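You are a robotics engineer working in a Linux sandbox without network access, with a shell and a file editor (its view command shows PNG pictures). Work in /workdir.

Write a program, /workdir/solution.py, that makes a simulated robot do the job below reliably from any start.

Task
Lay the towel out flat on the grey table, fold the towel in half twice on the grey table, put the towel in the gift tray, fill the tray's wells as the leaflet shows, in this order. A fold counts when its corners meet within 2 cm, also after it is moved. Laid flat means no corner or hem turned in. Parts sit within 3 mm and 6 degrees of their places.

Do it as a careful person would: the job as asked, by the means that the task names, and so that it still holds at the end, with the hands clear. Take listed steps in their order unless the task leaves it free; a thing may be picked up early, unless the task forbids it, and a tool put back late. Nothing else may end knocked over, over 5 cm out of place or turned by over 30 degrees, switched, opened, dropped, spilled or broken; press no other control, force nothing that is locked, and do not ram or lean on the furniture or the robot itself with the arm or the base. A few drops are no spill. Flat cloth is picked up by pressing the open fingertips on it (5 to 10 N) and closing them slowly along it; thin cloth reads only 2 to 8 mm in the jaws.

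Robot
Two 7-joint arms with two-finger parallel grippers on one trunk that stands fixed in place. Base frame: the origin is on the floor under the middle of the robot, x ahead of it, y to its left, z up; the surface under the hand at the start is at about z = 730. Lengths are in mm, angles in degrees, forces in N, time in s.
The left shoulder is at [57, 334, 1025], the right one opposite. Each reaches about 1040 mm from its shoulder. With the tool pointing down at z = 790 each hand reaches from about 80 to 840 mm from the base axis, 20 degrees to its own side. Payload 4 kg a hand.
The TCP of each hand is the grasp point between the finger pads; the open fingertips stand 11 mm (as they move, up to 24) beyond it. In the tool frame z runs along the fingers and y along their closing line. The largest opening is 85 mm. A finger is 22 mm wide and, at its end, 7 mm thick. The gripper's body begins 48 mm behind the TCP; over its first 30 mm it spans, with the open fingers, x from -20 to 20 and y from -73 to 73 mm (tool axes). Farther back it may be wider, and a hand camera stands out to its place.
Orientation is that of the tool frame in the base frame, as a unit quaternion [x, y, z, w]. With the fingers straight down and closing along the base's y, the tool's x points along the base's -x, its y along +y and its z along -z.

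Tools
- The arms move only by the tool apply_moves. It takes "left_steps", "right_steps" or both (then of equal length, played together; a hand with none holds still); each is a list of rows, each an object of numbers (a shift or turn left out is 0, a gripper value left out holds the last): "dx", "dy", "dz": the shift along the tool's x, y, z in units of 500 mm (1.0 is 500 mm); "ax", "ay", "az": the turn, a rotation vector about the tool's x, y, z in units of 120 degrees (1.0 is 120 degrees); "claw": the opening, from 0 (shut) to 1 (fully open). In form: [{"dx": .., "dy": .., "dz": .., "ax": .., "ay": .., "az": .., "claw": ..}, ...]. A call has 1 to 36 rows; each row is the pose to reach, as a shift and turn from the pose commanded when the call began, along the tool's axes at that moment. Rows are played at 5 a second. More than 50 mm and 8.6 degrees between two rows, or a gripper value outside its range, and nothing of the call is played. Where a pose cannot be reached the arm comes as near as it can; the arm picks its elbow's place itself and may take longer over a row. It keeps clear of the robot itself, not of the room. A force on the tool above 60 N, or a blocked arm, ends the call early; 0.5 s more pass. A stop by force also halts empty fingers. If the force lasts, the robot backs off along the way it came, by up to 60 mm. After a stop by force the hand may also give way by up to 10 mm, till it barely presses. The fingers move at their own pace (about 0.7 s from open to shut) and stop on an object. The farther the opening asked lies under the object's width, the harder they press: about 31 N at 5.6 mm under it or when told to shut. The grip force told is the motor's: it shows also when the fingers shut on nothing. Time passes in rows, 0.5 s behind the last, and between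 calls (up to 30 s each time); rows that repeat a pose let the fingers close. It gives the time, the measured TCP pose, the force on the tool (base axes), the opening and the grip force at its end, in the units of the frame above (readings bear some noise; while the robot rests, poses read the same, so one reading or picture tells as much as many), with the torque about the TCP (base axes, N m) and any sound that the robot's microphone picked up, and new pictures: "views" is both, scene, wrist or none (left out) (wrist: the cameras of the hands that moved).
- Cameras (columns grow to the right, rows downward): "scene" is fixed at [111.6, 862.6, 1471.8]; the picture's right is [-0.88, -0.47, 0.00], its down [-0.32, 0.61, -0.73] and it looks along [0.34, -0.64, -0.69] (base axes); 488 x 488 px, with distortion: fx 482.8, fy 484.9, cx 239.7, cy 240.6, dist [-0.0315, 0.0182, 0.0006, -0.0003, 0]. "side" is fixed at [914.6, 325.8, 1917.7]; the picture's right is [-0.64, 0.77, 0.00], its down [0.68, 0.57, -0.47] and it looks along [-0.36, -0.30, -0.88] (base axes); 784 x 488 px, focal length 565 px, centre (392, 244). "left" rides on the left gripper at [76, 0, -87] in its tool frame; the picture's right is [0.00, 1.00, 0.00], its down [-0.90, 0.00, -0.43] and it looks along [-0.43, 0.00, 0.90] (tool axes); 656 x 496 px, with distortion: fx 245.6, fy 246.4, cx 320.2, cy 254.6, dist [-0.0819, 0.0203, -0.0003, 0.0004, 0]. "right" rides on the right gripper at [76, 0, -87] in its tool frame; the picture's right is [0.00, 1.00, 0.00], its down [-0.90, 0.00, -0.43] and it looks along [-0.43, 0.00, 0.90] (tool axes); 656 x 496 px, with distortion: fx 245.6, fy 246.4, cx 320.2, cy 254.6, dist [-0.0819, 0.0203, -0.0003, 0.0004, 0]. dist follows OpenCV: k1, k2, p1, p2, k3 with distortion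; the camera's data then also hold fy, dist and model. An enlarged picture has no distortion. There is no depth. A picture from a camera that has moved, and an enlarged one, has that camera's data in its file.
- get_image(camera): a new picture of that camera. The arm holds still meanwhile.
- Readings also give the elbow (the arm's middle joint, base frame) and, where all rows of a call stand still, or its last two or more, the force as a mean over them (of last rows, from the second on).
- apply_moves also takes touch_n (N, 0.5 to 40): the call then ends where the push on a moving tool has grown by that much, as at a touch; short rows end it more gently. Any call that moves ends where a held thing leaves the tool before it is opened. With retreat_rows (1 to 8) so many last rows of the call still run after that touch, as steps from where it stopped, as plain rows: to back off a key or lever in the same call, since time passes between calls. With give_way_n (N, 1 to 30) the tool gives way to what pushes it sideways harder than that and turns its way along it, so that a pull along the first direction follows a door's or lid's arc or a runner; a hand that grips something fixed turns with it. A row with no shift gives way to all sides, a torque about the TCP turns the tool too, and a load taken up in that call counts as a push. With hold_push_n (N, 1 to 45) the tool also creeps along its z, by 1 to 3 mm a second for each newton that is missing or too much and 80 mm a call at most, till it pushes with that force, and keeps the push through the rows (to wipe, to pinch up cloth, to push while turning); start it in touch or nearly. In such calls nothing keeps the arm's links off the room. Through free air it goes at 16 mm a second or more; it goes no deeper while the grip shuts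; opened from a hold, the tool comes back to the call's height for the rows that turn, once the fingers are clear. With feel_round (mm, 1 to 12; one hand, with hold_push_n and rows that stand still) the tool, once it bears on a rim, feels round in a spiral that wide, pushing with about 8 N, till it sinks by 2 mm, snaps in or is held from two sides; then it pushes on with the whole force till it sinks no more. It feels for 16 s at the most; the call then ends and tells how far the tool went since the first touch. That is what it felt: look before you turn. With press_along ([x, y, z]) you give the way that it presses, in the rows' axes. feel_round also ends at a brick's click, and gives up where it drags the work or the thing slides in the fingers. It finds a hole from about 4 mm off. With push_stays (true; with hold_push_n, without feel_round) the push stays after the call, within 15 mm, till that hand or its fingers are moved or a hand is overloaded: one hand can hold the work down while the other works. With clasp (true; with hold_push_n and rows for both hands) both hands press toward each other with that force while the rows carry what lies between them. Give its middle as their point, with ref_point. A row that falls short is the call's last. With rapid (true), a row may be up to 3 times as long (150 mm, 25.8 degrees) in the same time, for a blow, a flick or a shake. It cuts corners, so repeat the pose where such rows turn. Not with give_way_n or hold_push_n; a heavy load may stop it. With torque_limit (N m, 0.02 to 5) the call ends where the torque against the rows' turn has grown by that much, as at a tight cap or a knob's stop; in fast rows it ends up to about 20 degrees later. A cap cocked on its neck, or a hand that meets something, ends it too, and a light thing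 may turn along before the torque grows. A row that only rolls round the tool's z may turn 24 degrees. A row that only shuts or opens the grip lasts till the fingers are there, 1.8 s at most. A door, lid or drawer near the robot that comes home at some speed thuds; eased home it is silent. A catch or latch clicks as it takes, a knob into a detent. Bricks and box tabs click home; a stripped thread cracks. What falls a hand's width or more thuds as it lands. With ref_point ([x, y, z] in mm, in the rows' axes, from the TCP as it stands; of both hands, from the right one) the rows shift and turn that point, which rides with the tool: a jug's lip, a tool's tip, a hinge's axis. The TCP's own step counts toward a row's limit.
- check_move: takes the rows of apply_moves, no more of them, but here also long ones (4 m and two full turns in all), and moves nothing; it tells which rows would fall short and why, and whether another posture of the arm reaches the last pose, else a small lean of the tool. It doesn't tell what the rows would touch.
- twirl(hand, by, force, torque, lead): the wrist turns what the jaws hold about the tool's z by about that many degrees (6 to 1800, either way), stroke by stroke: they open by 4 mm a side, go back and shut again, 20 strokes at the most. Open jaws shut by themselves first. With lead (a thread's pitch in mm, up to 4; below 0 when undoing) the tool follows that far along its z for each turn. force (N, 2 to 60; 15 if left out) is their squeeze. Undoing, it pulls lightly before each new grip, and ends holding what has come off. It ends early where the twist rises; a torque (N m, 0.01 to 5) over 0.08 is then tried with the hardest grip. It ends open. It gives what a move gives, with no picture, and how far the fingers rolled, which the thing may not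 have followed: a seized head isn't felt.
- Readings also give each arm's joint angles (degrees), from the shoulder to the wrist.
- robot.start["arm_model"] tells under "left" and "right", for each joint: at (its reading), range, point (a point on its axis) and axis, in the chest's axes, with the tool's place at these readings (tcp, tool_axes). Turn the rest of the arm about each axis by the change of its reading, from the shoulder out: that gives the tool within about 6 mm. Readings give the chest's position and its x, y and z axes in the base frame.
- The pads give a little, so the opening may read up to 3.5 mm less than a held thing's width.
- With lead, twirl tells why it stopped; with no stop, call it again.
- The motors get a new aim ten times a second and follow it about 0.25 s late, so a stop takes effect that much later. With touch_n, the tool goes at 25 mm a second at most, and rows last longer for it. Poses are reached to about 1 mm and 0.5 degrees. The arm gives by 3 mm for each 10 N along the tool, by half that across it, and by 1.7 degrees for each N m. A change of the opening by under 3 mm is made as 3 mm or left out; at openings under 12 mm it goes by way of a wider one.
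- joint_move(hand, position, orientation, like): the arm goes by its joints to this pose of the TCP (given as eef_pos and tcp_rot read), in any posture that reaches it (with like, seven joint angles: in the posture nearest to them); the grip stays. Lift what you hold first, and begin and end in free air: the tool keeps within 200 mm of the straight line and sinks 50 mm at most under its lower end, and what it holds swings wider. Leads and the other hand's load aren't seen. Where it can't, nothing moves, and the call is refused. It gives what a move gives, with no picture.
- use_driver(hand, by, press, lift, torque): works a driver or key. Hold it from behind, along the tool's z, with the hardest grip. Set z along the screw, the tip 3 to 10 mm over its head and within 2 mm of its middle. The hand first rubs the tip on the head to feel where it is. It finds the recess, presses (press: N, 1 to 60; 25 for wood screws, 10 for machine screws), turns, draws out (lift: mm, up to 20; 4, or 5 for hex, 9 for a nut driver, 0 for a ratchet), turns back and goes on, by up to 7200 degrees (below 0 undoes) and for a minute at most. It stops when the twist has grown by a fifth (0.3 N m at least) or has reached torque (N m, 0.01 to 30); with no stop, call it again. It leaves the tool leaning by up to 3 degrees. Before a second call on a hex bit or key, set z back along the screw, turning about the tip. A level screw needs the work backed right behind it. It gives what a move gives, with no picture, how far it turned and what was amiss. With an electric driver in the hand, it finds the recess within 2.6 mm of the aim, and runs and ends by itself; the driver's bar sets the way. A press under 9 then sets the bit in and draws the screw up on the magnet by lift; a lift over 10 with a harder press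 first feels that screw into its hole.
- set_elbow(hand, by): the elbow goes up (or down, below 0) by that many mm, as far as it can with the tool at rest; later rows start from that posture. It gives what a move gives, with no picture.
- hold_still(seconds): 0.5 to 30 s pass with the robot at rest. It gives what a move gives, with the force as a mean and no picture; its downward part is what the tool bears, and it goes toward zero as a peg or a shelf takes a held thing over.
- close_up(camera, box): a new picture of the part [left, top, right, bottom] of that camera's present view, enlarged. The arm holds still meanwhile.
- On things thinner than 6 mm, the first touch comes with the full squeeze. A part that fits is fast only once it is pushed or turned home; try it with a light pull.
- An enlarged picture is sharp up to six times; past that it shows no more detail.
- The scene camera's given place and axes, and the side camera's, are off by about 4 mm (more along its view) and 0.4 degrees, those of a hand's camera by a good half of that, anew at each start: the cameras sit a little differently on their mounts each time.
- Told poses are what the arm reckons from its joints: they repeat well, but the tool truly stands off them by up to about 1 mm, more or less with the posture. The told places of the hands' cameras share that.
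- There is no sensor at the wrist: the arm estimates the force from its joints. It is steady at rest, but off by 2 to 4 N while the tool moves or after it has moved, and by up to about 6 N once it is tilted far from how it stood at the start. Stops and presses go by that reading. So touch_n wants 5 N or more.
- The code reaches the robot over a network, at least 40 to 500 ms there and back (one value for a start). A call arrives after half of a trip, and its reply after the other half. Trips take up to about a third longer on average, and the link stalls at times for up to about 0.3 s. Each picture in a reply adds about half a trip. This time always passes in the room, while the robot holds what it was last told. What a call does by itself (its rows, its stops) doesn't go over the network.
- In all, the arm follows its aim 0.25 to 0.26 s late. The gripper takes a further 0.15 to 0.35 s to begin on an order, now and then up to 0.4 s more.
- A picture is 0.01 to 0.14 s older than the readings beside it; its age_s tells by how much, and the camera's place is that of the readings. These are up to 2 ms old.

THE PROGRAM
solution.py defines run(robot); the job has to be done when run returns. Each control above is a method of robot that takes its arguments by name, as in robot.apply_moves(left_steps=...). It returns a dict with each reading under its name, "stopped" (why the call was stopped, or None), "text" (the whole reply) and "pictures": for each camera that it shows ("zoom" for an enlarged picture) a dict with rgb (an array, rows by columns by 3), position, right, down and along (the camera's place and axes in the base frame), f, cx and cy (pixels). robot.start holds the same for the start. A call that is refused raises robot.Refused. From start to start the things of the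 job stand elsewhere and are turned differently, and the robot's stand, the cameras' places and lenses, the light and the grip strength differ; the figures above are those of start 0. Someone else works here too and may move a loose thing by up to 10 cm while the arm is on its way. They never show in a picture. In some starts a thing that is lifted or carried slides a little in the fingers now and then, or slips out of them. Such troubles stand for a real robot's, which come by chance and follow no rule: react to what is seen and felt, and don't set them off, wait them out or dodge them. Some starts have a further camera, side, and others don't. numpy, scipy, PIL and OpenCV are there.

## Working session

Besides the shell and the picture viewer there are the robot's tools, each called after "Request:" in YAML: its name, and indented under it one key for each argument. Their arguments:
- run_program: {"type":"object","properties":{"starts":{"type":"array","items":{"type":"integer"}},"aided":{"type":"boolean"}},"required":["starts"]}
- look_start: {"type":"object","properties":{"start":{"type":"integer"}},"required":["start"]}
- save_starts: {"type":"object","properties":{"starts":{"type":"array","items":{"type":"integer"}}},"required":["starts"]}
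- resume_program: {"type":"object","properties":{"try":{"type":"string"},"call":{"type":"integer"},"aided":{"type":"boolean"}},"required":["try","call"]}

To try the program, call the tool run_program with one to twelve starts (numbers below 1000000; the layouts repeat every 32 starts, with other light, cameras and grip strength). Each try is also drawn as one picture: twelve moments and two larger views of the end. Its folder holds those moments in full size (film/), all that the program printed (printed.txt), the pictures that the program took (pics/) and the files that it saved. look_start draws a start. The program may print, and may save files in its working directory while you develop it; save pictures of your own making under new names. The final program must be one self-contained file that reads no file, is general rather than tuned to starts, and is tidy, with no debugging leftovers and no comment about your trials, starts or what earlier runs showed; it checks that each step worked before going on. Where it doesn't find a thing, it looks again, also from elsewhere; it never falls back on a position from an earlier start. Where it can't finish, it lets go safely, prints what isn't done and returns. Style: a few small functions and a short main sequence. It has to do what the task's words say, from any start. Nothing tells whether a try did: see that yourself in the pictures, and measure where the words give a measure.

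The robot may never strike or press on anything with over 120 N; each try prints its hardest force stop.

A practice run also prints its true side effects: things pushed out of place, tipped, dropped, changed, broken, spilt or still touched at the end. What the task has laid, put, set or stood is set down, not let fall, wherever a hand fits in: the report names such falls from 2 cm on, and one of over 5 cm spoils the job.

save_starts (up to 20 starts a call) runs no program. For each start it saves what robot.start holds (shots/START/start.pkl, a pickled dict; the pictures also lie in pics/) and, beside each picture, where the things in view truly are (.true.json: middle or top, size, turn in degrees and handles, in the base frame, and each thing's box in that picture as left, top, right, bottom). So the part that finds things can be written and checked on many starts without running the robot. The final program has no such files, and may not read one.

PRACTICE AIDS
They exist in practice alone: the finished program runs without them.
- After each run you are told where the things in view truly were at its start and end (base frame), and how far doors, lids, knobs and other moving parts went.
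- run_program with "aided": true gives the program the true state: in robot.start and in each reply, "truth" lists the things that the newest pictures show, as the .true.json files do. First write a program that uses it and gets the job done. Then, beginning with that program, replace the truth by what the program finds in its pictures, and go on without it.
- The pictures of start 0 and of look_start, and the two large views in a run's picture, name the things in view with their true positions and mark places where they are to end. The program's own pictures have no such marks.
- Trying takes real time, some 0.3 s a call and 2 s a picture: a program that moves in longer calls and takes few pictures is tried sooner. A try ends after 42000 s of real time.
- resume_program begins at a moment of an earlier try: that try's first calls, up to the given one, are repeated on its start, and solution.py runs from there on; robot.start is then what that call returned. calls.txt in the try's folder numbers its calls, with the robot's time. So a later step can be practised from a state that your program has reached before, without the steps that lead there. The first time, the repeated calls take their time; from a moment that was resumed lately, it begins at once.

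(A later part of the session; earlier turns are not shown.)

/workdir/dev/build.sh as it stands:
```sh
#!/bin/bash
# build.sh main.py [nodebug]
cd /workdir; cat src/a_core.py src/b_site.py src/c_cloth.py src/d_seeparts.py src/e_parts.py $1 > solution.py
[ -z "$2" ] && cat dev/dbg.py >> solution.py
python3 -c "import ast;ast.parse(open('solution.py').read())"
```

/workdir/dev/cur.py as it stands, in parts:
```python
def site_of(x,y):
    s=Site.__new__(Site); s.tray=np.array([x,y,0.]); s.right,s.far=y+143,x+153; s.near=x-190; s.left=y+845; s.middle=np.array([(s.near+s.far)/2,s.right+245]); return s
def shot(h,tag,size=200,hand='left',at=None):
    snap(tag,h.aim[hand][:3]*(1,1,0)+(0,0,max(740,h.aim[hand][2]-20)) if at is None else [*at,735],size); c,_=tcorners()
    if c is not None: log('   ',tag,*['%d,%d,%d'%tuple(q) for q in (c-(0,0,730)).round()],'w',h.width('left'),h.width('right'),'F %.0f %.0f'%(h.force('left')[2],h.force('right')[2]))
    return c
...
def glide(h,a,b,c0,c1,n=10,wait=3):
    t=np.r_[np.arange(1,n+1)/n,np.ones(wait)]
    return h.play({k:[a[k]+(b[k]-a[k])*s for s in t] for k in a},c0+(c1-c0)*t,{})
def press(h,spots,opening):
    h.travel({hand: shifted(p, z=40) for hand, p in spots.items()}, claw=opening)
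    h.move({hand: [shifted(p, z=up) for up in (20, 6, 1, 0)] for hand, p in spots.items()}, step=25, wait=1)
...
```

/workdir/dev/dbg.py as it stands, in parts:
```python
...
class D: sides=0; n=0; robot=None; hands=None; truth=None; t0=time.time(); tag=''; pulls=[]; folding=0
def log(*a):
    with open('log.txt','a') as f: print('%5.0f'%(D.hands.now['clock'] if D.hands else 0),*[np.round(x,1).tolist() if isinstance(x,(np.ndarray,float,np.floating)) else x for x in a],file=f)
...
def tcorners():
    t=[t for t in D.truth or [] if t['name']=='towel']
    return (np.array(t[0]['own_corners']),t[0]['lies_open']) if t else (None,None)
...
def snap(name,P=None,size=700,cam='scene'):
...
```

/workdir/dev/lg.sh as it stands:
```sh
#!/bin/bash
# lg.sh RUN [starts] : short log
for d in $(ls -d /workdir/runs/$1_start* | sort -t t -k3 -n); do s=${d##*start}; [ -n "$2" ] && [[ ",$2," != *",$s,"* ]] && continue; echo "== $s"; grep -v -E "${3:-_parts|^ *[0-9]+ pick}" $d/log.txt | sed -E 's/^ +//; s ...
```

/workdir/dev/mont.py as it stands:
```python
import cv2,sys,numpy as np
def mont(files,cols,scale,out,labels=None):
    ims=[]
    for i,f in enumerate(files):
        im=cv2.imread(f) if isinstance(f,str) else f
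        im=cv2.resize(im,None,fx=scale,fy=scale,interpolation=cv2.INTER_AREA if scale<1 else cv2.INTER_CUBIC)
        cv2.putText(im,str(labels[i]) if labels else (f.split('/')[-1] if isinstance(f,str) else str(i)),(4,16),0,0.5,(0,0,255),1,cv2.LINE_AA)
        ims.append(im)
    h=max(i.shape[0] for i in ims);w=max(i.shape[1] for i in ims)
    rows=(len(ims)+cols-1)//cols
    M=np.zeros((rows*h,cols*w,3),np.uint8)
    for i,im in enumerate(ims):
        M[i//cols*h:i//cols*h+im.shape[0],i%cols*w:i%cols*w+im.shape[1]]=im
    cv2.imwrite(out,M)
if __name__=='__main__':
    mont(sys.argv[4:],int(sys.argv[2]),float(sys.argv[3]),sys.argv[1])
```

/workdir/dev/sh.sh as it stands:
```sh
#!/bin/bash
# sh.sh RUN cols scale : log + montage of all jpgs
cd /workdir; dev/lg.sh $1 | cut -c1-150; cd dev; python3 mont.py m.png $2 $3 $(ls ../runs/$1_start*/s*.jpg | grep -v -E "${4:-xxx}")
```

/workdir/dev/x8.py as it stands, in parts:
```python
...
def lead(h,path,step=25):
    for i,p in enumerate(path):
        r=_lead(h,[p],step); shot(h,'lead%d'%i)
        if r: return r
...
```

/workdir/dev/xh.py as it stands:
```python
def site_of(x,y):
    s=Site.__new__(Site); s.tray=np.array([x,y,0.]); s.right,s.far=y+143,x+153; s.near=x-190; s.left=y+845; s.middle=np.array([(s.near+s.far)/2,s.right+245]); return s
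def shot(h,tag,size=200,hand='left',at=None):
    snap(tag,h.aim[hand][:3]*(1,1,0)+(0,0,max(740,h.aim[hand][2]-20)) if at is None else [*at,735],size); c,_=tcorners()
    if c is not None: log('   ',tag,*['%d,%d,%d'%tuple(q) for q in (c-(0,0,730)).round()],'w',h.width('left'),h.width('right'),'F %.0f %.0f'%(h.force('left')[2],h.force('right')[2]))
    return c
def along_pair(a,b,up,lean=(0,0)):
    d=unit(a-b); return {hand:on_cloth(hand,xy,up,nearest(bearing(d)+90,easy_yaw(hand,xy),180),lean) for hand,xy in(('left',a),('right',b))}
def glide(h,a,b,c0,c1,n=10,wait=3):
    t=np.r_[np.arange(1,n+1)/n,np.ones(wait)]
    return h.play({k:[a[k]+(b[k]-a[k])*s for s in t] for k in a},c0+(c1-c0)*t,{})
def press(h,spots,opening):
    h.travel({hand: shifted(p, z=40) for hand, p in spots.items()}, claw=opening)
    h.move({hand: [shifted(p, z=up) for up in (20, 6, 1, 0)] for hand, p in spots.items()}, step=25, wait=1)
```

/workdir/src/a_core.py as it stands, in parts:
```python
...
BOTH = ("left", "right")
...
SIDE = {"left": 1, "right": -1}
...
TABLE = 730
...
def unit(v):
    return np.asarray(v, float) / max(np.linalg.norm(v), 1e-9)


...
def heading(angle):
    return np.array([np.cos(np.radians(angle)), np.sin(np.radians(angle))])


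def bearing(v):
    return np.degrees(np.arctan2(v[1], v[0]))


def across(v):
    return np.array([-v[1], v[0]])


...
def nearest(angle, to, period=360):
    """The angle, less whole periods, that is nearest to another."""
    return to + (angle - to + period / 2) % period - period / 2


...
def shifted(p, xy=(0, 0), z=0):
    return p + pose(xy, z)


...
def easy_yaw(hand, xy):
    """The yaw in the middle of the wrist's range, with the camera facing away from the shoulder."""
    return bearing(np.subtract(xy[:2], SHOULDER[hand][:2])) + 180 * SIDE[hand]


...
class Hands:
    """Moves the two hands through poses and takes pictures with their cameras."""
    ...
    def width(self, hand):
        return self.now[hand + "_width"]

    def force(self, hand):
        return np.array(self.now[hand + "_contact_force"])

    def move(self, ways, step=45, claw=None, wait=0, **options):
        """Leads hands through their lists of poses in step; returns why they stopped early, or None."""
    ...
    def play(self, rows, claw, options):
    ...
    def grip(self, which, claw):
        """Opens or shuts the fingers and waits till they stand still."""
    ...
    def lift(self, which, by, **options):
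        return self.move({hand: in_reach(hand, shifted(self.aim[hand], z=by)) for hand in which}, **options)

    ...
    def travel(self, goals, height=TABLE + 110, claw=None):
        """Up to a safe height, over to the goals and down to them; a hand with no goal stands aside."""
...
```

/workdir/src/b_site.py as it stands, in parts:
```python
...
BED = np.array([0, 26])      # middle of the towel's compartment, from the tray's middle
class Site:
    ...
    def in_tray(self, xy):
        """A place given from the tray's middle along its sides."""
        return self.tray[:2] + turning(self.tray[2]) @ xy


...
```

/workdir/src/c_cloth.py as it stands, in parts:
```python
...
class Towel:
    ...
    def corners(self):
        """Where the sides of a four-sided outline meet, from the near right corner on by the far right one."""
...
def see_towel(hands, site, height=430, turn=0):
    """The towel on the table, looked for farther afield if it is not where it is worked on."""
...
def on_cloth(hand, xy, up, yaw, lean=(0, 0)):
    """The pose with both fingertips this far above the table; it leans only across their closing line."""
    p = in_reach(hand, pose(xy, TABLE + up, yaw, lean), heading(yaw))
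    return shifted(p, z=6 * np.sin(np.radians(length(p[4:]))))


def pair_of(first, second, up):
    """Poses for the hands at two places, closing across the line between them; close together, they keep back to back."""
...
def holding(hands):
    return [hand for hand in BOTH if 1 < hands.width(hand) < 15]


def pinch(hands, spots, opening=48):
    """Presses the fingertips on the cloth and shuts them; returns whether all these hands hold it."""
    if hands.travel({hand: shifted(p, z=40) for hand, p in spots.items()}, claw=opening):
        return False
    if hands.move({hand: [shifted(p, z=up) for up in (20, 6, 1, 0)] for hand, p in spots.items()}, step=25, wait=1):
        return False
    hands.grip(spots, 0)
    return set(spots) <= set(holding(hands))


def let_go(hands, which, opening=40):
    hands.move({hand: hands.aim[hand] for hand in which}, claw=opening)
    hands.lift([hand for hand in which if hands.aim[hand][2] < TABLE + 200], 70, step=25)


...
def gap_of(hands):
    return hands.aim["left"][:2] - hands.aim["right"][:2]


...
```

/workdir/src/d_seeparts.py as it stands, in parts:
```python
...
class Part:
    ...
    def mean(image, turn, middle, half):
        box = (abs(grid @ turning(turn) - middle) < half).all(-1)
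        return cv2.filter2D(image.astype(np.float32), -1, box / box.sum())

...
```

Request:
resume_program:
  try: "034_start11"
  call: 138
  aided: true

```text
start 11: the program ran to its end; ended at 339 s after 23 calls; force stops 0; side effects: none; picture: runs/040_start11/film.png
truly, at the start (base frame, mm): towel middle [471.0, 316.0, 756.0], its own corners [[419.0, 425.0, 735.0], [435.0, 302.0, 731.0], [428.0, 191.0, 733.0], [506.0, 394.0, 736.0]], 20% lying open; grey table top [565.0, 305.0, 730.0], turned -90.0 degrees; gift tray top [425.0, 1.0, 735.0], turned -90.0 degrees; cedar block middle [458.0, 727.0, 752.0], turned -41.0 degrees; cedar block middle [310.0, 525.0, 752.0], turned -30.0 degrees; soap bar middle [491.0, 544.0, 752.0], turned -54.0 degrees; teal mending spool middle [300.0, 594.0, 753.0], turned 26.0 degrees; yellow mending spool middle [681.0, 698.0, 753.0], turned -70.0 degrees; cream mending spool middle [394.0, 652.0, 753.0], turned 168.0 degrees; gift tray middle [425.0, -25.0, 745.0], turned -90.0 degrees; gift tray leaflet middle [707.0, 217.0, 863.0], turned -86.0 degrees
truly, at the end (base frame, mm): towel middle [411.0, 368.0, 734.0], its own corners [[500.0, 569.0, 734.0], [480.0, 164.0, 731.0], [447.0, 163.0, 733.0], [430.0, 574.0, 733.0]], 51% lying open; grey table top [565.0, 305.0, 730.0], turned -90.0 degrees; gift tray top [425.0, 1.0, 735.0], turned -90.0 degrees; cedar block middle [458.0, 727.0, 752.0], turned -41.0 degrees; cedar block middle [538.0, 706.0, 752.0], turned -30.0 degrees; soap bar middle [674.0, 555.0, 752.0], turned -60.0 degrees; teal mending spool middle [298.0, 706.0, 753.0], turned 35.0 degrees; yellow mending spool middle [681.0, 698.0, 753.0], turned -70.0 degrees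; cream mending spool middle [373.0, 736.0, 753.0], turned 177.0 degrees; gift tray middle [425.0, -25.0, 745.0], turned -90.0 degrees; stretcher middle [480.0, -282.0, 747.0], turned 0.0 degrees; hand wheel middle [300.0, -310.0, 761.0], turned 90.0 degrees; gift tray leaflet middle [707.0, 217.0, 863.0], turned -86.0 degrees; loom beam middle [474.0, -340.0, 743.0], turned -90.0 degrees
```

```bash
cd /workdir; dev/sh.sh 040 4 0.7 begin
```

```text
== 11
299 begin 269,584,11 268,172,1 560,168,1 560,578,1 w 85.3 85.3 1
313 pinch 268,583,10 279,168,1 520,166,1 523,579,1 w 2.7 2.1 4
318 hang z [27,51,272,261]
318 hang 523,567,27 518,157,51 545,166,272 535,580,261 w 2.7 2.1 -1
322 laid 495,571,4 475,161,1 335,166,114 325,582,101 w 2.7 2.1 -0
324 near 495,571,4 475,161,1 417,165,33 407,581,20 w 2.7 2.1 -0
327 down 495,568,4 477,162,1 434,162,3 431,573,1 w 2.7 2.1 5
331 open 500,569,1 480,164,1 444,164,3 431,575,2 w 48.3 48.3 0
333 up 500,569,4 480,164,1 447,163,3 430,574,3 w 48.3 48.3 -1
338 s09 0.52 [148,410,148,416] blunt 3 open 0.51 03:70,-5 12:33,1
338 END real 123
```

View /workdir/dev/m.png

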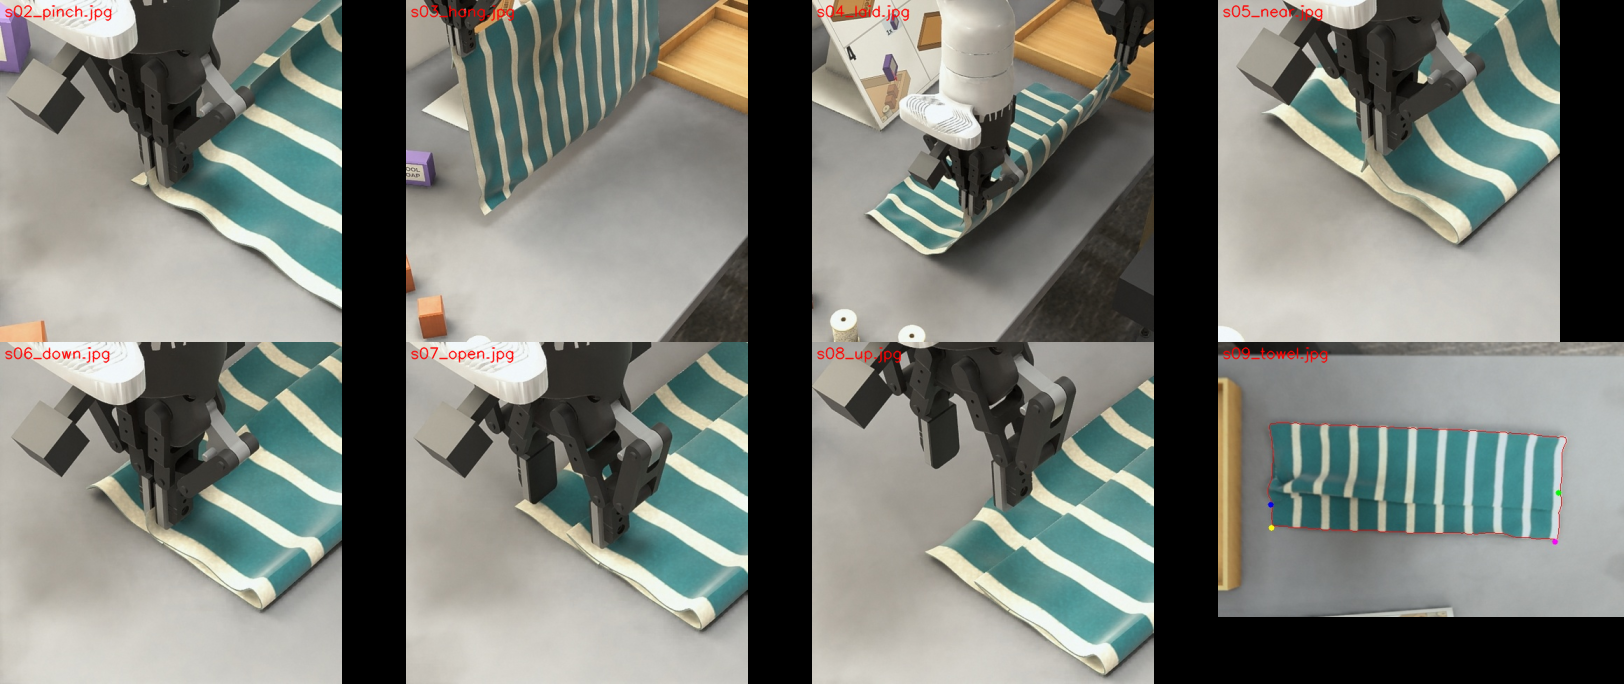

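```bash
cd /workdir; cat >> dev/xh.py <<'E'
def gl(h,tag,way=X,pairs=((0,3),(1,2))):
    D.truth=D.robot.get_image(camera='scene').get('truth'); c,_=tcorners()
    log('   ',tag,*['%d,%d,%d'%tuple((c[i]-c[j]).round()) for i,j in pairs],'z',*(c[:,2]-730).round().astype(int),'w',h.width('left'),h.width('right')); return c
E
cat > dev/x13.py <<'E'
def run(robot):
    hands=Hands(robot); site=site_of(425,-25)
    c=gl(hands,'begin')[:,:2]
    ends=np.array([c[0]+c[3],c[1]+c[2]])/2; u=unit(ends[0]-ends[1]); ends+=np.outer((-14,14),u)
    sp=pair_of(*ends,-1.5); press(hands,sp,48); glide(hands,sp,sp,48,0,12); hands.grip(BOTH,0)
    c=gl(hands,'pinch'); log((c[[0,1],:2]+c[[3,2],:2])/2-ends)
    gap=gap_of(hands)*1.01; m=ends.mean(0)
    def go(*path,step=25): lead(hands,[(m+x*X,up,gap,0*X) for x,up in path],step)
    go((0,165)); gl(hands,'hang')
    for s in (-1,1,-1,1):
        go((-s*70,165),(-s*65,135),(s*20,40),(s*70,25)); gl(hands,'dir%d'%s)
        go((s*90,8)); gl(hands,'low')
        go((s*40,90),(0,165)); gl(hands,'hang')
    go((70,165),(65,135),(-20,40),(-70,25),(-90,8)); gl(hands,'low'); shot(hands,'low')
    hands.move({h:hands.aim[h] for h in BOTH},claw=20,wait=3); gl(hands,'open'); shot(hands,'open')
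    hands.move({h:shifted(hands.aim[h],SIDE[h]*45*Y) for h in BOTH},step=15); gl(hands,'out'); shot(hands,'out')
    hands.lift(BOTH,70)
    D.folding=1; see_towel(hands,site)
E
cat dev/xh.py dev/x13.py > dev/cur.py; dev/build.sh dev/cur.py
```

```text
(no output)
```

Request:
resume_program:
  try: "034_start11"
  call: 138
  aided: true

```text
start 11: the program ran to its end; ended at 397 s after 46 calls; force stops 0; side effects: none; picture: runs/041_start11/film.png
truly, at the start (base frame, mm): towel middle [471.0, 316.0, 756.0], its own corners [[419.0, 425.0, 735.0], [435.0, 302.0, 731.0], [428.0, 191.0, 733.0], [506.0, 394.0, 736.0]], 20% lying open; grey table top [565.0, 305.0, 730.0], turned -90.0 degrees; gift tray top [425.0, 1.0, 735.0], turned -90.0 degrees; cedar block middle [458.0, 727.0, 752.0], turned -41.0 degrees; cedar block middle [310.0, 525.0, 752.0], turned -30.0 degrees; soap bar middle [491.0, 544.0, 752.0], turned -54.0 degrees; teal mending spool middle [300.0, 594.0, 753.0], turned 26.0 degrees; yellow mending spool middle [681.0, 698.0, 753.0], turned -70.0 degrees; cream mending spool middle [394.0, 652.0, 753.0], turned 168.0 degrees; gift tray middle [425.0, -25.0, 745.0], turned -90.0 degrees; gift tray leaflet middle [707.0, 217.0, 863.0], turned -86.0 degrees
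truly, at the end (base frame, mm): towel middle [387.0, 376.0, 733.0], its own corners [[454.0, 586.0, 734.0], [452.0, 169.0, 731.0], [455.0, 167.0, 734.0], [456.0, 579.0, 739.0]], 50% lying open; grey table top [565.0, 305.0, 730.0], turned -90.0 degrees; gift tray top [425.0, 1.0, 735.0], turned -90.0 degrees; cedar block middle [458.0, 727.0, 752.0], turned -41.0 degrees; cedar block middle [538.0, 706.0, 752.0], turned -30.0 degrees; soap bar middle [674.0, 555.0, 752.0], turned -60.0 degrees; teal mending spool middle [298.0, 706.0, 753.0], turned 35.0 degrees; yellow mending spool middle [681.0, 698.0, 753.0], turned -70.0 degrees; cream mending spool middle [373.0, 736.0, 753.0], turned 177.0 degrees; gift tray middle [425.0, -25.0, 745.0], turned -90.0 degrees; stretcher middle [480.0, -282.0, 747.0], turned 0.0 degrees; hand wheel middle [300.0, -310.0, 761.0], turned 90.0 degrees; gift tray leaflet middle [707.0, 217.0, 863.0], turned -86.0 degrees; loom beam middle [474.0, -340.0, 743.0], turned -90.0 degrees
```

```bash
cd /workdir; dev/sh.sh 041 4 0.7 begin
```

```text
== 11
299 begin -291,6,10 -292,4,0 z 11 1 1 1 w 85.3 85.3
339 pinch -257,6,8 -258,6,0 z 9 1 1 1 w 2.7 2.3
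339 [[0.0,17.0],[1.0,-15.0]]
341 hang -10,4,-1 -19,1,-3 z 33 34 37 34 w 2.7 2.3
346 dir-1 -3,4,0 -6,3,0 z 3 1 1 3 w 2.7 2.3
347 low -2,5,0 -5,3,-1 z 2 1 2 2 w 2.7 2.7
350 hang -7,5,1 -19,2,-1 z 34 34 35 33 w 2.7 2.3
355 dir1 5,11,13 -21,3,0 z 16 1 1 3 w 2.7 2.3
357 low -1,6,9 -5,4,1 z 12 2 1 3 w 2.7 2.3
361 hang -11,3,0 -15,2,-2 z 34 35 37 34 w 2.7 2.3
365 dir-1 -2,4,1 -4,4,-3 z 2 1 4 1 w 2.7 2.3
366 low -2,5,0 -3,4,-3 z 2 1 4 2 w 2.7 2.7
369 hang -5,4,0 -15,1,-1 z 34 34 35 34 w 2.7 2.3
374 dir1 -45,21,10 -26,3,0 z 11 1 1 1 w 2.7 2.3
376 low -43,28,9 -13,1,7 z 10 8 1 1 w 2.7 2.3
380 hang -21,7,0 -10,1,-1 z 35 35 36 35 w 2.7 2.3
384 low -2,7,-5 -3,2,-3 z 4 1 4 9 w 2.7 2.7
384 low 454,586,4 452,169,1 455,167,4 456,579,9 w 2.7 2.7 1
388 open -2,7,-5 -3,2,-3 z 4 1 4 9 w 19.9 19.5
388 open 454,586,4 452,169,1 455,167,4 456,579,9 w 19.9 19.5 0
390 out -2,7,-5 -3,2,-3 z 4 1 4 9 w 19.9 19.5
390 out 454,586,4 452,169,1 455,167,4 456,579,9 w 19.9 19.5 -0
396 s04 0.53 [149,422,148,417] blunt 2 open 0.50 03:-2,7 12:-3,2
396 END real 293
```

View /workdir/dev/m.png

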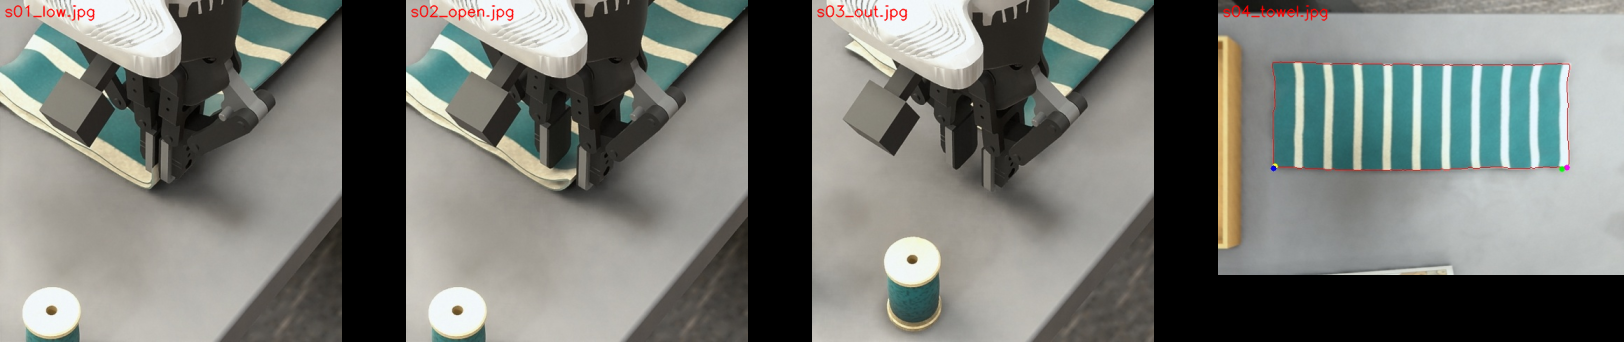

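```bash
cd /workdir; python3 - <<'E'
s=open('src/c_cloth.py').read()
old=s[s.index('def pinch(hands'):s.index('def let_go')]
new='''def pinch(hands, spots, opening=48):
    """Presses the fingertips on the cloth and shuts them slowly; returns whether all these hands hold it."""
    openings = np.linspace(opening, 0, 13)
    short = np.hypot(57, 5.5) - np.sqrt(57 ** 2 - (openings / 2 - 5.5) ** 2)     # parted fingers reach less far
    if hands.travel({hand: shifted(p, z=40) for hand, p in spots.items()}, claw=opening):
        return False
    if hands.move({hand: [shifted(p, z=up - short[0]) for up in (22, 8, 3, 0)] for hand, p in spots.items()}, step=25, wait=1):
        return False
    hands.play({hand: [shifted(p, z=-less) for less in short[1:]] for hand, p in spots.items()}, openings[1:], {})
    hands.grip(spots, 0)
    return set(spots) <= set(holding(hands))


'''
s=s.replace(old,new); open('src/c_cloth.py','w').write(s)
E
cat >> dev/xh.py <<'E'
P4=((0,3),(1,2),(0,1),(3,2))
def landing(drop,goal,way,gap,extra=90,low=8):
    far=drop+extra
    return [(goal-way*b,up,gap,0*X) for b,up in ((far,drop+15),(far,drop+14),(far,drop+13),(far-20,drop-10),(far-100,drop-55),(20,25),(0,low))]
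def slip_off(h,opening=22):
    out=unit(gap_of(h)); h.move({k:h.aim[k] for k in BOTH},claw=opening,wait=3)
    h.move({k:[shifted(h.aim[k],SIDE[k]*out*d,z) for d,z in((20,8),(50,70))] for k in BOTH},step=20)
E
cat > dev/x14.py <<'E'
def run(robot):
    hands=Hands(robot); site=site_of(425,-25)
    c=gl(hands,'begin')[:,:2]
    ends=np.array([c[0]+c[3],c[1]+c[2]])/2; u=unit(ends[0]-ends[1]); ends+=np.outer((-14,14),u)+np.outer((4,-2),X)
    pinch(hands,pair_of(*ends,-.5))
    gap=gap_of(hands)*1.01; m=ends.mean(0)
    lead(hands,[(m,165,gap,0*X)]); gl(hands,'hang')
    lead(hands,landing(146,np.array([320,m[1]]),-X,gap)); gl(hands,'low')
    slip_off(hands); c=gl(hands,'fold1')[:,:2]
    q=see_towel(hands,site).corners(); ends=(q[[0,1]]+q[[3,2]])/2; ends[:,1]+=c[:,1].mean()-ends[1,1]
    ends+=np.outer((13,-16),unit(ends[1]-ends[0]))
    pinch(hands,pair_of(*ends,.5)); shot(hands,'pinch',330,at=ends.mean(0))
    gap=gap_of(hands)*1.01; m=ends.mean(0); goal=np.array([400,site.right+90])
    for k in range(3):
        lead(hands,[(m if k==0 else goal+80*Y,120,gap,0*X),(m,225,gap,0*X)]); gl(hands,'hang',pairs=P4)
        lead(hands,landing(205,goal,-Y,gap,low=10)); gl(hands,'low',pairs=P4)
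    slip_off(hands); gl(hands,'fold2',pairs=P4)
    D.folding=1; see_towel(hands,site); shot(hands,'end',250,at=goal+120*Y)
E
cat dev/xh.py dev/x14.py > dev/cur.py; dev/build.sh dev/cur.py
```

```text
(no output)
```

Request:
resume_program:
  try: "034_start11"
  call: 138
  aided: true

```text
start 11: the program ran to its end; ended at 410 s after 41 calls; force stops 0; side effects: none; picture: runs/042_start11/film.png
truly, at the start (base frame, mm): towel middle [471.0, 316.0, 756.0], its own corners [[419.0, 425.0, 735.0], [435.0, 302.0, 731.0], [428.0, 191.0, 733.0], [506.0, 394.0, 736.0]], 20% lying open; grey table top [565.0, 305.0, 730.0], turned -90.0 degrees; gift tray top [425.0, 1.0, 735.0], turned -90.0 degrees; cedar block middle [458.0, 727.0, 752.0], turned -41.0 degrees; cedar block middle [310.0, 525.0, 752.0], turned -30.0 degrees; soap bar middle [491.0, 544.0, 752.0], turned -54.0 degrees; teal mending spool middle [300.0, 594.0, 753.0], turned 26.0 degrees; yellow mending spool middle [681.0, 698.0, 753.0], turned -70.0 degrees; cream mending spool middle [394.0, 652.0, 753.0], turned 168.0 degrees; gift tray middle [425.0, -25.0, 745.0], turned -90.0 degrees; gift tray leaflet middle [707.0, 217.0, 863.0], turned -86.0 degrees
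truly, at the end (base frame, mm): towel middle [409.0, 292.0, 734.0], its own corners [[474.0, 403.0, 735.0], [467.0, 396.0, 731.0], [478.0, 377.0, 733.0], [485.0, 385.0, 731.0]], 27% lying open; grey table top [565.0, 305.0, 730.0], turned -90.0 degrees; gift tray top [425.0, 1.0, 735.0], turned -90.0 degrees; cedar block middle [458.0, 727.0, 752.0], turned -41.0 degrees; cedar block middle [538.0, 706.0, 752.0], turned -30.0 degrees; soap bar middle [674.0, 555.0, 752.0], turned -60.0 degrees; teal mending spool middle [298.0, 706.0, 753.0], turned 35.0 degrees; yellow mending spool middle [681.0, 698.0, 753.0], turned -70.0 degrees; cream mending spool middle [373.0, 736.0, 753.0], turned 177.0 degrees; gift tray middle [425.0, -25.0, 745.0], turned -90.0 degrees; stretcher middle [480.0, -282.0, 747.0], turned 0.0 degrees; hand wheel middle [300.0, -310.0, 761.0], turned 90.0 degrees; gift tray leaflet middle [707.0, 217.0, 863.0], turned -86.0 degrees; loom beam middle [474.0, -340.0, 743.0], turned -90.0 degrees
```

```bash
cd /workdir; dev/sh.sh 042 4 0.7 begin
```

```text
== 11
299 begin -291,6,10 -292,4,0 z 11 1 1 1 w 85.3 85.3
325 pinch l(418,567) w 7.1 r(412,183) w 2.7
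328 hang -10,6,-5 -11,5,-3 z 44 34 37 49 w 2.3 2.3
333 low -5,8,1 -1,6,0 z 2 1 1 1 w 2.3 2.3
338 fold1 -7,10,2 8,13,0 z 3 1 1 1 w 21.6 21.6
342 s01 0.51 [147,426,133,414] blunt 9 open 0.49 
365 pinch l(418,341) lean 6 w 4.4 r(307,334) lean 6 w 4.4
365 pinch 412,530,3 450,157,1 454,158,1 421,518,1 w 4.4 4.4 5
369 hang -13,-16,-19 -9,10,-9 4,17,0 8,43,10 z 30 30 39 49 w 4.0 4.4
376 low -13,19,6 -8,7,0 -1,14,6 4,2,0 z 7 1 1 1 w 4.4 4.4
380 hang -14,-17,-18 -4,11,-9 1,15,-1 11,43,8 z 30 31 40 48 w 4.0 4.4
386 low -12,19,5 -13,17,-1 6,7,5 5,5,-1 z 6 1 2 1 w 4.4 4.0
390 hang -10,-23,-18 -3,10,-10 2,17,0 9,50,8 z 30 30 40 48 w 4.0 4.0
396 low -11,17,4 -10,18,-1 6,7,4 7,8,-1 z 5 1 2 1 w 4.4 2.7
402 fold2 -11,18,4 -11,19,-2 7,7,4 7,8,-2 z 5 1 3 1 w 22.1 22.1
408 s03 0.28 [147,225,154,213] blunt 13 open 0.27 01:7,7 02:-4,26 03:-11,18 12:-11,19 13:-18,11 23:-7,-8
408 end 474,403,5 467,396,1 478,377,3 485,385,1 w 85.3 85.3 -1
408 END real 505
```

View /workdir/dev/m.png

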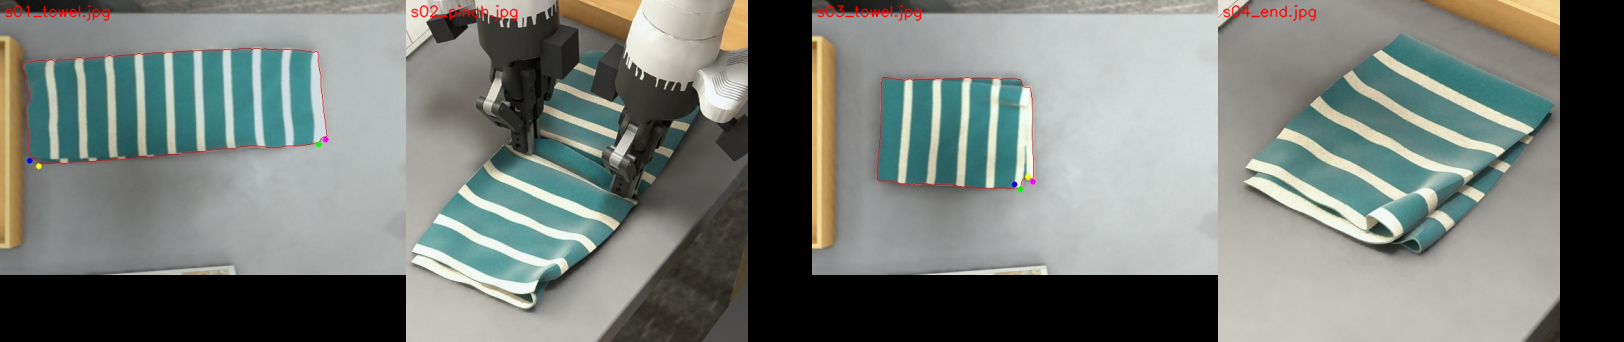

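```bash
cd /workdir; sed -n '139,150p' runs/042_start11/calls.txt | tr '\n' ';'; cat >> dev/xh.py <<'E'
def short_of(w): return np.hypot(57, 5.5) - np.sqrt(57 ** 2 - (w / 2 - 5.5) ** 2)
def slip_off(h,way,opening=36):
    a={k:h.aim[k] for k in BOTH}; glide(h,a,{k:shifted(a[k],way*opening/2) for k in BOTH},4,opening,4,2); h.lift(BOTH,70,step=20)
def fold1(hands,c):
    ends=np.array([c[0]+c[3],c[1]+c[2]])[:,:2]/2; u=unit(ends[0]-ends[1]); ends+=np.outer((-14,14),u)
    pinch(hands,pair_of(*ends,-.5))
    gap=gap_of(hands)*1.01; m=ends.mean(0)
    lead(hands,[(m,165,gap,0*X)]); gl(hands,'hang')
    lead(hands,landing(146,np.array([320,m[1]]),-X,gap)); gl(hands,'low')
    slip_off(hands,-X); return gl(hands,'fold1')[:,:2]
E
cat > dev/x15.py <<'E'
def run(robot):
    hands=Hands(robot); site=site_of(425,-25)
    c=fold1(hands,gl(hands,'begin'))
    q=see_towel(hands,site).corners(); ends=(q[[0,1]]+q[[3,2]])/2
    ends+=np.outer((13,-16),unit(ends[1]-ends[0]))
    far=ends[1]; ex=lambda c:(c[0,1]-c[1,1],c[3,1]-c[2,1])
    for W,up,n in ((48,-2,10),(48,2,10),(48,-4,10),(48,-2,3),(70,-2,14),(34,-2,8)):
        p=on_cloth('left',far,up,90); w=np.linspace(W,0,n+1); sh=short_of(w)
        hands.travel({'left':shifted(p,z=25)},TABLE+20,claw=W); hands.move({'left':[shifted(p,z=k-sh[0]) for k in (8,3,0)]},wait=1); f=hands.force('left')[2]
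        rows=[shifted(p,X*.6*(i%2),z=-k) for i,k in enumerate(sh)]
        hands.play({'left':rows[1:]+rows[-1:]*2},np.r_[w[1:],0,0],{}); f2=hands.force('left')[2]
        c1=gl(hands,'p%d %d %d F%.0f %.0f'%(W,up,n,f,f2)); log('     gathered',np.subtract(ex(c),ex(c1)))
        w=np.linspace(0,W+10,7); hands.play({'left':[shifted(p,X*.6*(i%2),z=-k) for i,k in enumerate(short_of(w))][1:]+[shifted(p,z=-3)]*2+[shifted(p,z=25)]},np.r_[w[1:],[W+10]*3],{})
        c=gl(hands,'back'); log('     length',np.array(ex(c)))
    D.folding=1; see_towel(hands,site)
E
cat dev/xh.py dev/x15.py > dev/cur.py; dev/build.sh dev/cur.py
```

```text
139 299.4 s get_image;140 304.1 s apply_moves;141 305.9 s apply_moves;142 322.7 s apply_moves;143 324.3 s apply_moves;144 325.3 s apply_moves;145 327.6 s apply_moves;146 327.9 s get_image;147 333.3 s apply_moves;148 333.6 s get_image;149 336.1 s apply_moves;150 338.1 s apply_moves;
```

Request:
resume_program:
  try: "034_start11"
  call: 138
  aided: true

```text
start 11: the program ran to its end; ended at 476 s after 53 calls; force stops 0; side effects: none; picture: runs/043_start11/film.png
truly, at the start (base frame, mm): towel middle [471.0, 316.0, 756.0], its own corners [[419.0, 425.0, 735.0], [435.0, 302.0, 731.0], [428.0, 191.0, 733.0], [506.0, 394.0, 736.0]], 20% lying open; grey table top [565.0, 305.0, 730.0], turned -90.0 degrees; gift tray top [425.0, 1.0, 735.0], turned -90.0 degrees; cedar block middle [458.0, 727.0, 752.0], turned -41.0 degrees; cedar block middle [310.0, 525.0, 752.0], turned -30.0 degrees; soap bar middle [491.0, 544.0, 752.0], turned -54.0 degrees; teal mending spool middle [300.0, 594.0, 753.0], turned 26.0 degrees; yellow mending spool middle [681.0, 698.0, 753.0], turned -70.0 degrees; cream mending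 spool middle [394.0, 652.0, 753.0], turned 168.0 degrees; gift tray middle [425.0, -25.0, 745.0], turned -90.0 degrees; gift tray leaflet middle [707.0, 217.0, 863.0], turned -86.0 degrees
truly, at the end (base frame, mm): towel middle [387.0, 374.0, 735.0], its own corners [[461.0, 572.0, 734.0], [459.0, 181.0, 731.0], [472.0, 187.0, 731.0], [467.0, 550.0, 731.0]], 48% lying open; grey table top [565.0, 305.0, 730.0], turned -90.0 degrees; gift tray top [425.0, 1.0, 735.0], turned -90.0 degrees; cedar block middle [458.0, 727.0, 752.0], turned -41.0 degrees; cedar block middle [538.0, 706.0, 752.0], turned -30.0 degrees; soap bar middle [674.0, 555.0, 752.0], turned -60.0 degrees; teal mending spool middle [298.0, 706.0, 753.0], turned 35.0 degrees; yellow mending spool middle [681.0, 698.0, 753.0], turned -70.0 degrees; cream mending spool middle [373.0, 736.0, 753.0], turned 177.0 degrees; gift tray middle [425.0, -25.0, 745.0], turned -90.0 degrees; stretcher middle [480.0, -282.0, 747.0], turned 0.0 degrees; hand wheel middle [300.0, -310.0, 761.0], turned 90.0 degrees; gift tray leaflet middle [707.0, 217.0, 863.0], turned -86.0 degrees; loom beam middle [474.0, -340.0, 743.0], turned -90.0 degrees
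```

```bash
cd /workdir; dev/sh.sh 043 4 0.7 begin
```

```text
== 11
299 begin -291,6,10 -292,4,0 z 11 1 1 1 w 85.3 85.3
338 pinch l(414,567) w 2.7 r(414,183) w 2.7
341 hang -10,5,-1 -16,2,-2 z 32 34 36 33 w 2.7 2.7
346 low -2,5,-1 -4,3,-1 z 1 1 2 2 w 2.7 2.7
350 fold1 -2,5,0 -3,4,-1 z 2 1 2 2 w 36.3 35.9
355 s01 0.52 [152,423,151,417] blunt 4 open 0.50 
366 p48 -2 10 F10 9 -2,7,0 -2,6,0 z 2 1 1 2 w 2.7 85.3
366 gathered [13.0,13.0]
370 back -2,6,0 -2,6,0 z 2 1 1 2 w 58.0 85.3
370 length [399.0,399.0]
399 p48 2 10 F3 2 -2,7,0 -7,-1,0 z 2 1 1 2 w 3.1 85.3
399 gathered [-3.0,5.0]
403 back -2,8,0 -10,-5,0 z 2 1 1 2 w 58.0 85.3
403 length [401.0,388.0]
412 p48 -4 10 F14 13 -3,9,1 -11,-4,0 z 3 1 1 2 w 3.1 85.3
412 gathered [-1.0,-1.0]
426 back -3,10,0 -11,-5,0 z 2 1 1 2 w 58.4 85.3
426 length [401.0,386.0]
432 p48 -2 3 F10 12 -3,9,0 -14,-7,0 z 2 1 1 2 w 3.1 85.3
432 gathered [-4.0,-3.0]
441 back -2,9,0 -12,-6,0 z 2 1 1 2 w 58.4 85.3
441 length [399.0,384.0]
450 p70 -2 14 F11 12 -2,9,0 -13,-3,0 z 2 1 1 2 w 10.1 85.3
450 gathered [-8.0,-11.0]
454 back -1,8,0 -13,-4,0 z 2 1 1 2 w 80.4 85.3
454 length [389.0,377.0]
466 p34 -2 8 F13 14 -1,12,2 -13,-5,0 z 3 1 1 1 w 3.1 85.3
466 gathered [-2.0,3.0]
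471 back -6,22,3 -13,-6,0 z 4 1 1 1 w 43.7 85.3
471 length [391.0,363.0]
476 s02 0.49 [152,392,140,421] blunt 4 open 0.48 03:-6,22 12:-13,-6
476 END real 794
```

```bash
cd /workdir; cat src/b_site.py | sed -n 1,75p; awk 'NR>=139 && NR<=192{printf "%s %s;", $1,$2}' runs/043_start11/calls.txt
```

```text
# ---------------------------------------------------------------- the table and the tray

TRAY = np.array([282, 286])
RIM, TRAY_FLOOR, WELL_FLOOR = TABLE + 30, TABLE + 5, TABLE + 10
SPOOLS = ("teal", "yellow", "cream")
SIZE = {"cedar": (28, 28, 44), "soap": (54, 26, 45), **dict.fromkeys(("spool", *SPOOLS), (30, 30, 46))}
NAMES = (*SPOOLS, "cedar", "cedar", "soap")                          # the leaflet's order of filling
WELLS = tuple(zip(NAMES, (-112.5, -71.5, -30.5, 9.5, 48.5, 100.5)))  # their wells, along the row
WELL_ROW = -114              # the row, from the tray's middle
BED = np.array([0, 26])      # middle of the towel's compartment, from the tray's middle


class Site:
    """Where the tray and the free part of the table beside it are."""

    def __init__(self, hands):
        hands.untwist()
        self.find_tray(hands, (480, -300), (560, -80), (480, -520))
        self.far = self.tray[0] + TRAY[0] / 2 + 12
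        hands.travel({"left": in_reach("left", pose((self.tray[0], self.right + 450), TABLE + 375, 180))})
        plan = Plan(hands.picture("left"), (self.far - 430, self.right + 30), (self.far, self.right + 850), TABLE, .5)
        self.near = first_edge(plan, 0, -1, self.far - 300, slice(0, 250))
        self.left = first_edge(plan, 1, 1, self.right + 600, slice(70, None))
        self.middle = np.array([(self.near + self.far) / 2, self.right + 245])

    def find_tray(self, hands, *places):
        for x, y in places:
            hands.travel({"right": in_reach("right", pose((x, y), TABLE + 375, -180)),
                          "left": in_reach("left", pose((440, y + 620), TABLE + 375, 180))}, TABLE + 280, claw=85)
            match, self.tray = tray_in(hands.picture("right"), (120, -980), (900, 330))
            D.match = match
            if match > 1:
                self.right = max(self.in_tray(TRAY / 2)[1], self.in_tray(TRAY / (-2, 2))[1])
                return
        raise Failed("the gift tray was not found")

    def measure_tray(self, hands, filled):
        """Finds the tray anew and fixes its place by the wells that are still empty."""
        self.find_tray(hands, *(self.tray[:2] + (20, y) for y in (0, -120, 120)))
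        row = self.in_tray((0, WELL_ROW))
        cam = hands.look("right", row - (150, 60), row + (150, 60), 300, RIM)
        self.tray, D.contrast = fit_wells(cam, self.tray, range(filled, len(WELLS)))

    def relay(self):
        """The place beside the tray where the hands pass parts to each other."""
        return np.array([self.middle[0], np.clip(80, self.right + 90, self.right + 450)])

    def from_tray(self, xy):
        return (xy - self.tray[:2]) @ turning(self.tray[2])

    def well(self, k):
        return self.in_tray((WELLS[k][1], WELL_ROW))

    def in_tray(self, xy):
        """A place given from the tray's middle along its sides."""
        return self.tray[:2] + turning(self.tray[2]) @ xy


def well_rim(k):
    """Points on a well's rim, from the tray's middle, with their outward normals."""
    name, x = WELLS[k]
    half = np.array(SIZE[name][:2]) / 2 + .5
    if name in SPOOLS:
        normals = heading(np.arange(0, 360, 9)).T
        return (x, WELL_ROW) + half * normals, normals
    sides = [(n, t) for n in (X, Y, -X, -Y) for t in np.linspace(-.8, .8, 10)]
    return np.array([(x, WELL_ROW) + half * (n + t * across(n)) for n, t in sides]), np.array([n for n, _ in sides])


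def tray_in(cam, low, high):
    """Rough middle and turn of the tray within a rectangle, with the match: a wooden square with a row of holes."""
    plan = Plan(cam, low, high, RIM, .5)
    bright, red, blue = tints(plan.rgb)
    wood, best = np.clip(red - blue, 0, .35) * plan.seen, (0, None)
    for turn in range(-24, 25, 3):
139 299.4;140 304.7;141 306.6;142 336.0;143 337.7;144 340.7;145 341.0;146 346.4;147 346.7;148 348.9;149 350.5;150 350.8;151 354.6;152 354.9;153 355.4;154 360.4;155 361.9;156 366.0;157 366.4;158 370.3;159 370.6;160 372.6;161 374.3;162 399.0;163 399.3;164 403.1;165 403.4;166 405.4;167 407.0;168 412.5;169 412.8;170 426.0;171 426.4;172 428.4;173 430.0;174 432.1;175 432.4;176 441.4;177 441.7;178 443.7;179 445.4;180 449.6;181 450.0;182 454.2;183 454.6;184 456.8;185 458.4;186 466.4;187 466.7;188 471.4;189 471.7;190 475.6;191 475.9;
```

```bash
cd /workdir; python3 - <<'E'
s=open('src/c_cloth.py').read()
s=s.replace('''    hands.play({hand: [shifted(p, z=-less) for less in short[1:]] for hand, p in spots.items()}, openings[1:], {})
''','''    hands.play({hand: [shifted(p, k % 2 * 1.5 * heading(p[3]), -short[k]) for k in range(1, 13)]
                for hand, p in spots.items()}, openings[1:], {})
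''')
open('src/c_cloth.py','w').write(s)
E
cat >> dev/xh.py <<'E'
def carry(hands,site,q,up=-2):
    along=unit(q[1]-q[0]); xy=q[:2].mean(0)+9*across(along)
    yaw=nearest(bearing(along)+90,easy_yaw('right',xy),180)
    pinch(hands,{'right':on_cloth('right',xy,up,yaw)},52); shot(hands,'pinch',280,at=xy+40*Y); gl(hands,'p',pairs=P4)
    yaw+=site.tray[2]-bearing(along)
    go=lambda *path:hands.move({'right':[on_cloth('right',place,z,yaw) for place,z in path]},step=15)
    go((xy-5*Y,25),(site.in_tray(BED+(0,150)),55),(site.in_tray(BED+(0,30)),55)); shot(hands,'mid',330,at=site.in_tray(BED+(0,100))); gl(hands,'m',pairs=P4)
    go(*[(site.in_tray(BED+(0,y)),z) for y,z in((-70,50),(-90,25),(-92,16))]); shot(hands,'in',330,at=site.in_tray(BED)); gl(hands,'i',pairs=P4)
    hands.move({'right':hands.aim['right']},claw=30,wait=3); hands.lift(['right'],120,step=20); shot(hands,'end',330,at=site.in_tray(BED)); gl(hands,'e',pairs=P4)
E
cat > dev/x16.py <<'E'
def run(robot):
    hands=Hands(robot); site=site_of(425,-25)
    c=fold1(hands,gl(hands,'begin'))
    q=see_towel(hands,site).corners(); ends=(q[[0,1]]+q[[3,2]])/2; ends[:,1]+=c[:,1].mean()-ends[1,1]
    ends+=np.outer((13,-16),unit(ends[1]-ends[0]))
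    pinch(hands,pair_of(*ends,-2.5)); shot(hands,'pinch',330,at=ends.mean(0)); gl(hands,'p',pairs=P4)
    gap=gap_of(hands)*1.01; m=ends.mean(0); goal=np.array([420,site.right+90])
    lead(hands,[(m,225,gap,0*X)]); gl(hands,'hang',pairs=P4); snap('h',[*m,850],330)
    lead(hands,landing(205,goal,-Y,gap,low=10)); gl(hands,'low',pairs=P4)
    slip_off(hands,-Y); gl(hands,'fold2',pairs=P4)
    D.folding=1; q=see_towel(hands,site).corners()
    carry(hands,site,q)
E
cat dev/xh.py dev/x16.py > dev/cur.py; dev/build.sh dev/cur.py
```

```text
(no output)
```

Request:
resume_program:
  try: "034_start11"
  call: 138
  aided: true

```text
start 11: the program ran to its end; ended at 389 s after 46 calls; force stops 0; side effects: none; picture: runs/044_start11/film.png
truly, at the start (base frame, mm): towel middle [471.0, 316.0, 756.0], its own corners [[419.0, 425.0, 735.0], [435.0, 302.0, 731.0], [428.0, 191.0, 733.0], [506.0, 394.0, 736.0]], 20% lying open; grey table top [565.0, 305.0, 730.0], turned -90.0 degrees; gift tray top [425.0, 1.0, 735.0], turned -90.0 degrees; cedar block middle [458.0, 727.0, 752.0], turned -41.0 degrees; cedar block middle [310.0, 525.0, 752.0], turned -30.0 degrees; soap bar middle [491.0, 544.0, 752.0], turned -54.0 degrees; teal mending spool middle [300.0, 594.0, 753.0], turned 26.0 degrees; yellow mending spool middle [681.0, 698.0, 753.0], turned -70.0 degrees; cream mending spool middle [394.0, 652.0, 753.0], turned 168.0 degrees; gift tray middle [425.0, -25.0, 745.0], turned -90.0 degrees; gift tray leaflet middle [707.0, 217.0, 863.0], turned -86.0 degrees
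truly, at the end (base frame, mm): towel middle [418.0, 126.0, 743.0], its own corners [[426.0, 347.0, 735.0], [389.0, 93.0, 736.0], [485.0, -95.0, 736.0], [462.0, 305.0, 731.0]], 45% lying open; grey table top [565.0, 305.0, 730.0], turned -90.0 degrees; gift tray top [425.0, 1.0, 735.0], turned -90.0 degrees; cedar block middle [458.0, 727.0, 752.0], turned -41.0 degrees; cedar block middle [538.0, 706.0, 752.0], turned -30.0 degrees; soap bar middle [674.0, 555.0, 752.0], turned -60.0 degrees; teal mending spool middle [298.0, 706.0, 753.0], turned 35.0 degrees; yellow mending spool middle [681.0, 698.0, 753.0], turned -70.0 degrees; cream mending spool middle [373.0, 736.0, 753.0], turned 177.0 degrees; gift tray middle [425.0, -25.0, 745.0], turned -90.0 degrees; stretcher middle [480.0, -282.0, 747.0], turned 0.0 degrees; hand wheel middle [300.0, -310.0, 761.0], turned 90.0 degrees; loom beam middle [474.0, -340.0, 743.0], turned -90.0 degrees; cross rail middle [480.0, -398.0, 736.0], turned 0.0 degrees; keeper strip middle [480.0, -450.0, 735.0], turned -90.0 degrees; thumb nut middle [300.0, -440.0, 736.0], turned -90.0 degrees
```

```bash
cd /workdir; dev/sh.sh 044 4 0.7 begin
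```

```text
== 11
299 begin -291,6,10 -292,4,0 z 11 1 1 1 w 85.3 85.3
311 pinch l(414,567) w 2.7 r(414,183) w 2.3
314 hang -8,4,-1 -16,2,-2 z 32 34 36 33 w 2.7 2.3
320 low -2,5,-1 -4,3,-1 z 1 1 2 2 w 2.7 2.3
324 fold1 -2,5,-1 -4,3,-1 z 1 1 2 2 w 35.7 36.3
328 s01 0.52 [151,422,152,417] blunt 5 open 0.50 
340 SHORT l [434,377,768,180,-7,0] at [433,376,840,180] r [311,377,770,0,23,0] at [315,359,849,-7] arm can: row 24 (row 24: the arm would meet the oth
340 pinch l(433,376) lean 6 w 48.3 r(310,376) lean 22 w 48.1
340 pinch 446,587,1 448,171,1 452,168,2 448,582,2 w 48.3 48.1 1
340 p -2,5,-1 -4,3,-1 -2,416,0 -4,414,0 z 1 1 2 2 w 48.3 48.1
343 hang -2,5,-1 -4,3,-1 -2,416,0 -4,414,0 z 1 1 2 2 w 48.3 48.1
350 low -2,5,-1 -4,3,-1 -2,416,0 -4,414,0 z 1 1 2 2 w 48.3 48.1
355 fold2 -2,5,-1 -4,3,-1 -2,416,0 -4,414,0 z 1 1 2 2 w 36.3 35.9
361 s04 0.52 [152,421,152,416] blunt 5 open 0.50 03:-2,5 12:-4,3
374 pinch r(375,177) w 9.2
374 pinch 447,584,1 430,170,2 430,167,8 449,579,2 w 52.5 9.2 9
374 p -2,5,-1 0,3,-6 17,414,-1 19,412,-6 z 1 2 8 2 w 52.5 9.2
379 mid 412,470,5 470,119,4 458,31,6 445,433,1 w 52.5 9.2 1
379 m -33,37,4 12,88,-2 -58,351,1 -13,402,-5 z 5 4 6 1 w 52.5 9.2
383 in 426,347,5 389,93,6 480,-98,6 462,305,1 w 52.5 9.2 0
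383 i -36,42,4 -91,191,0 37,254,-1 -18,403,-5 z 5 6 6 1 w 52.5 9.2
388 end 426,347,5 389,93,6 485,-95,6 462,305,1 w 52.5 30.4 -1
388 e -36,42,4 -96,188,0 37,254,-1 -23,400,-5 z 5 6 6 1 w 52.5 30.4
388 END real 258
```

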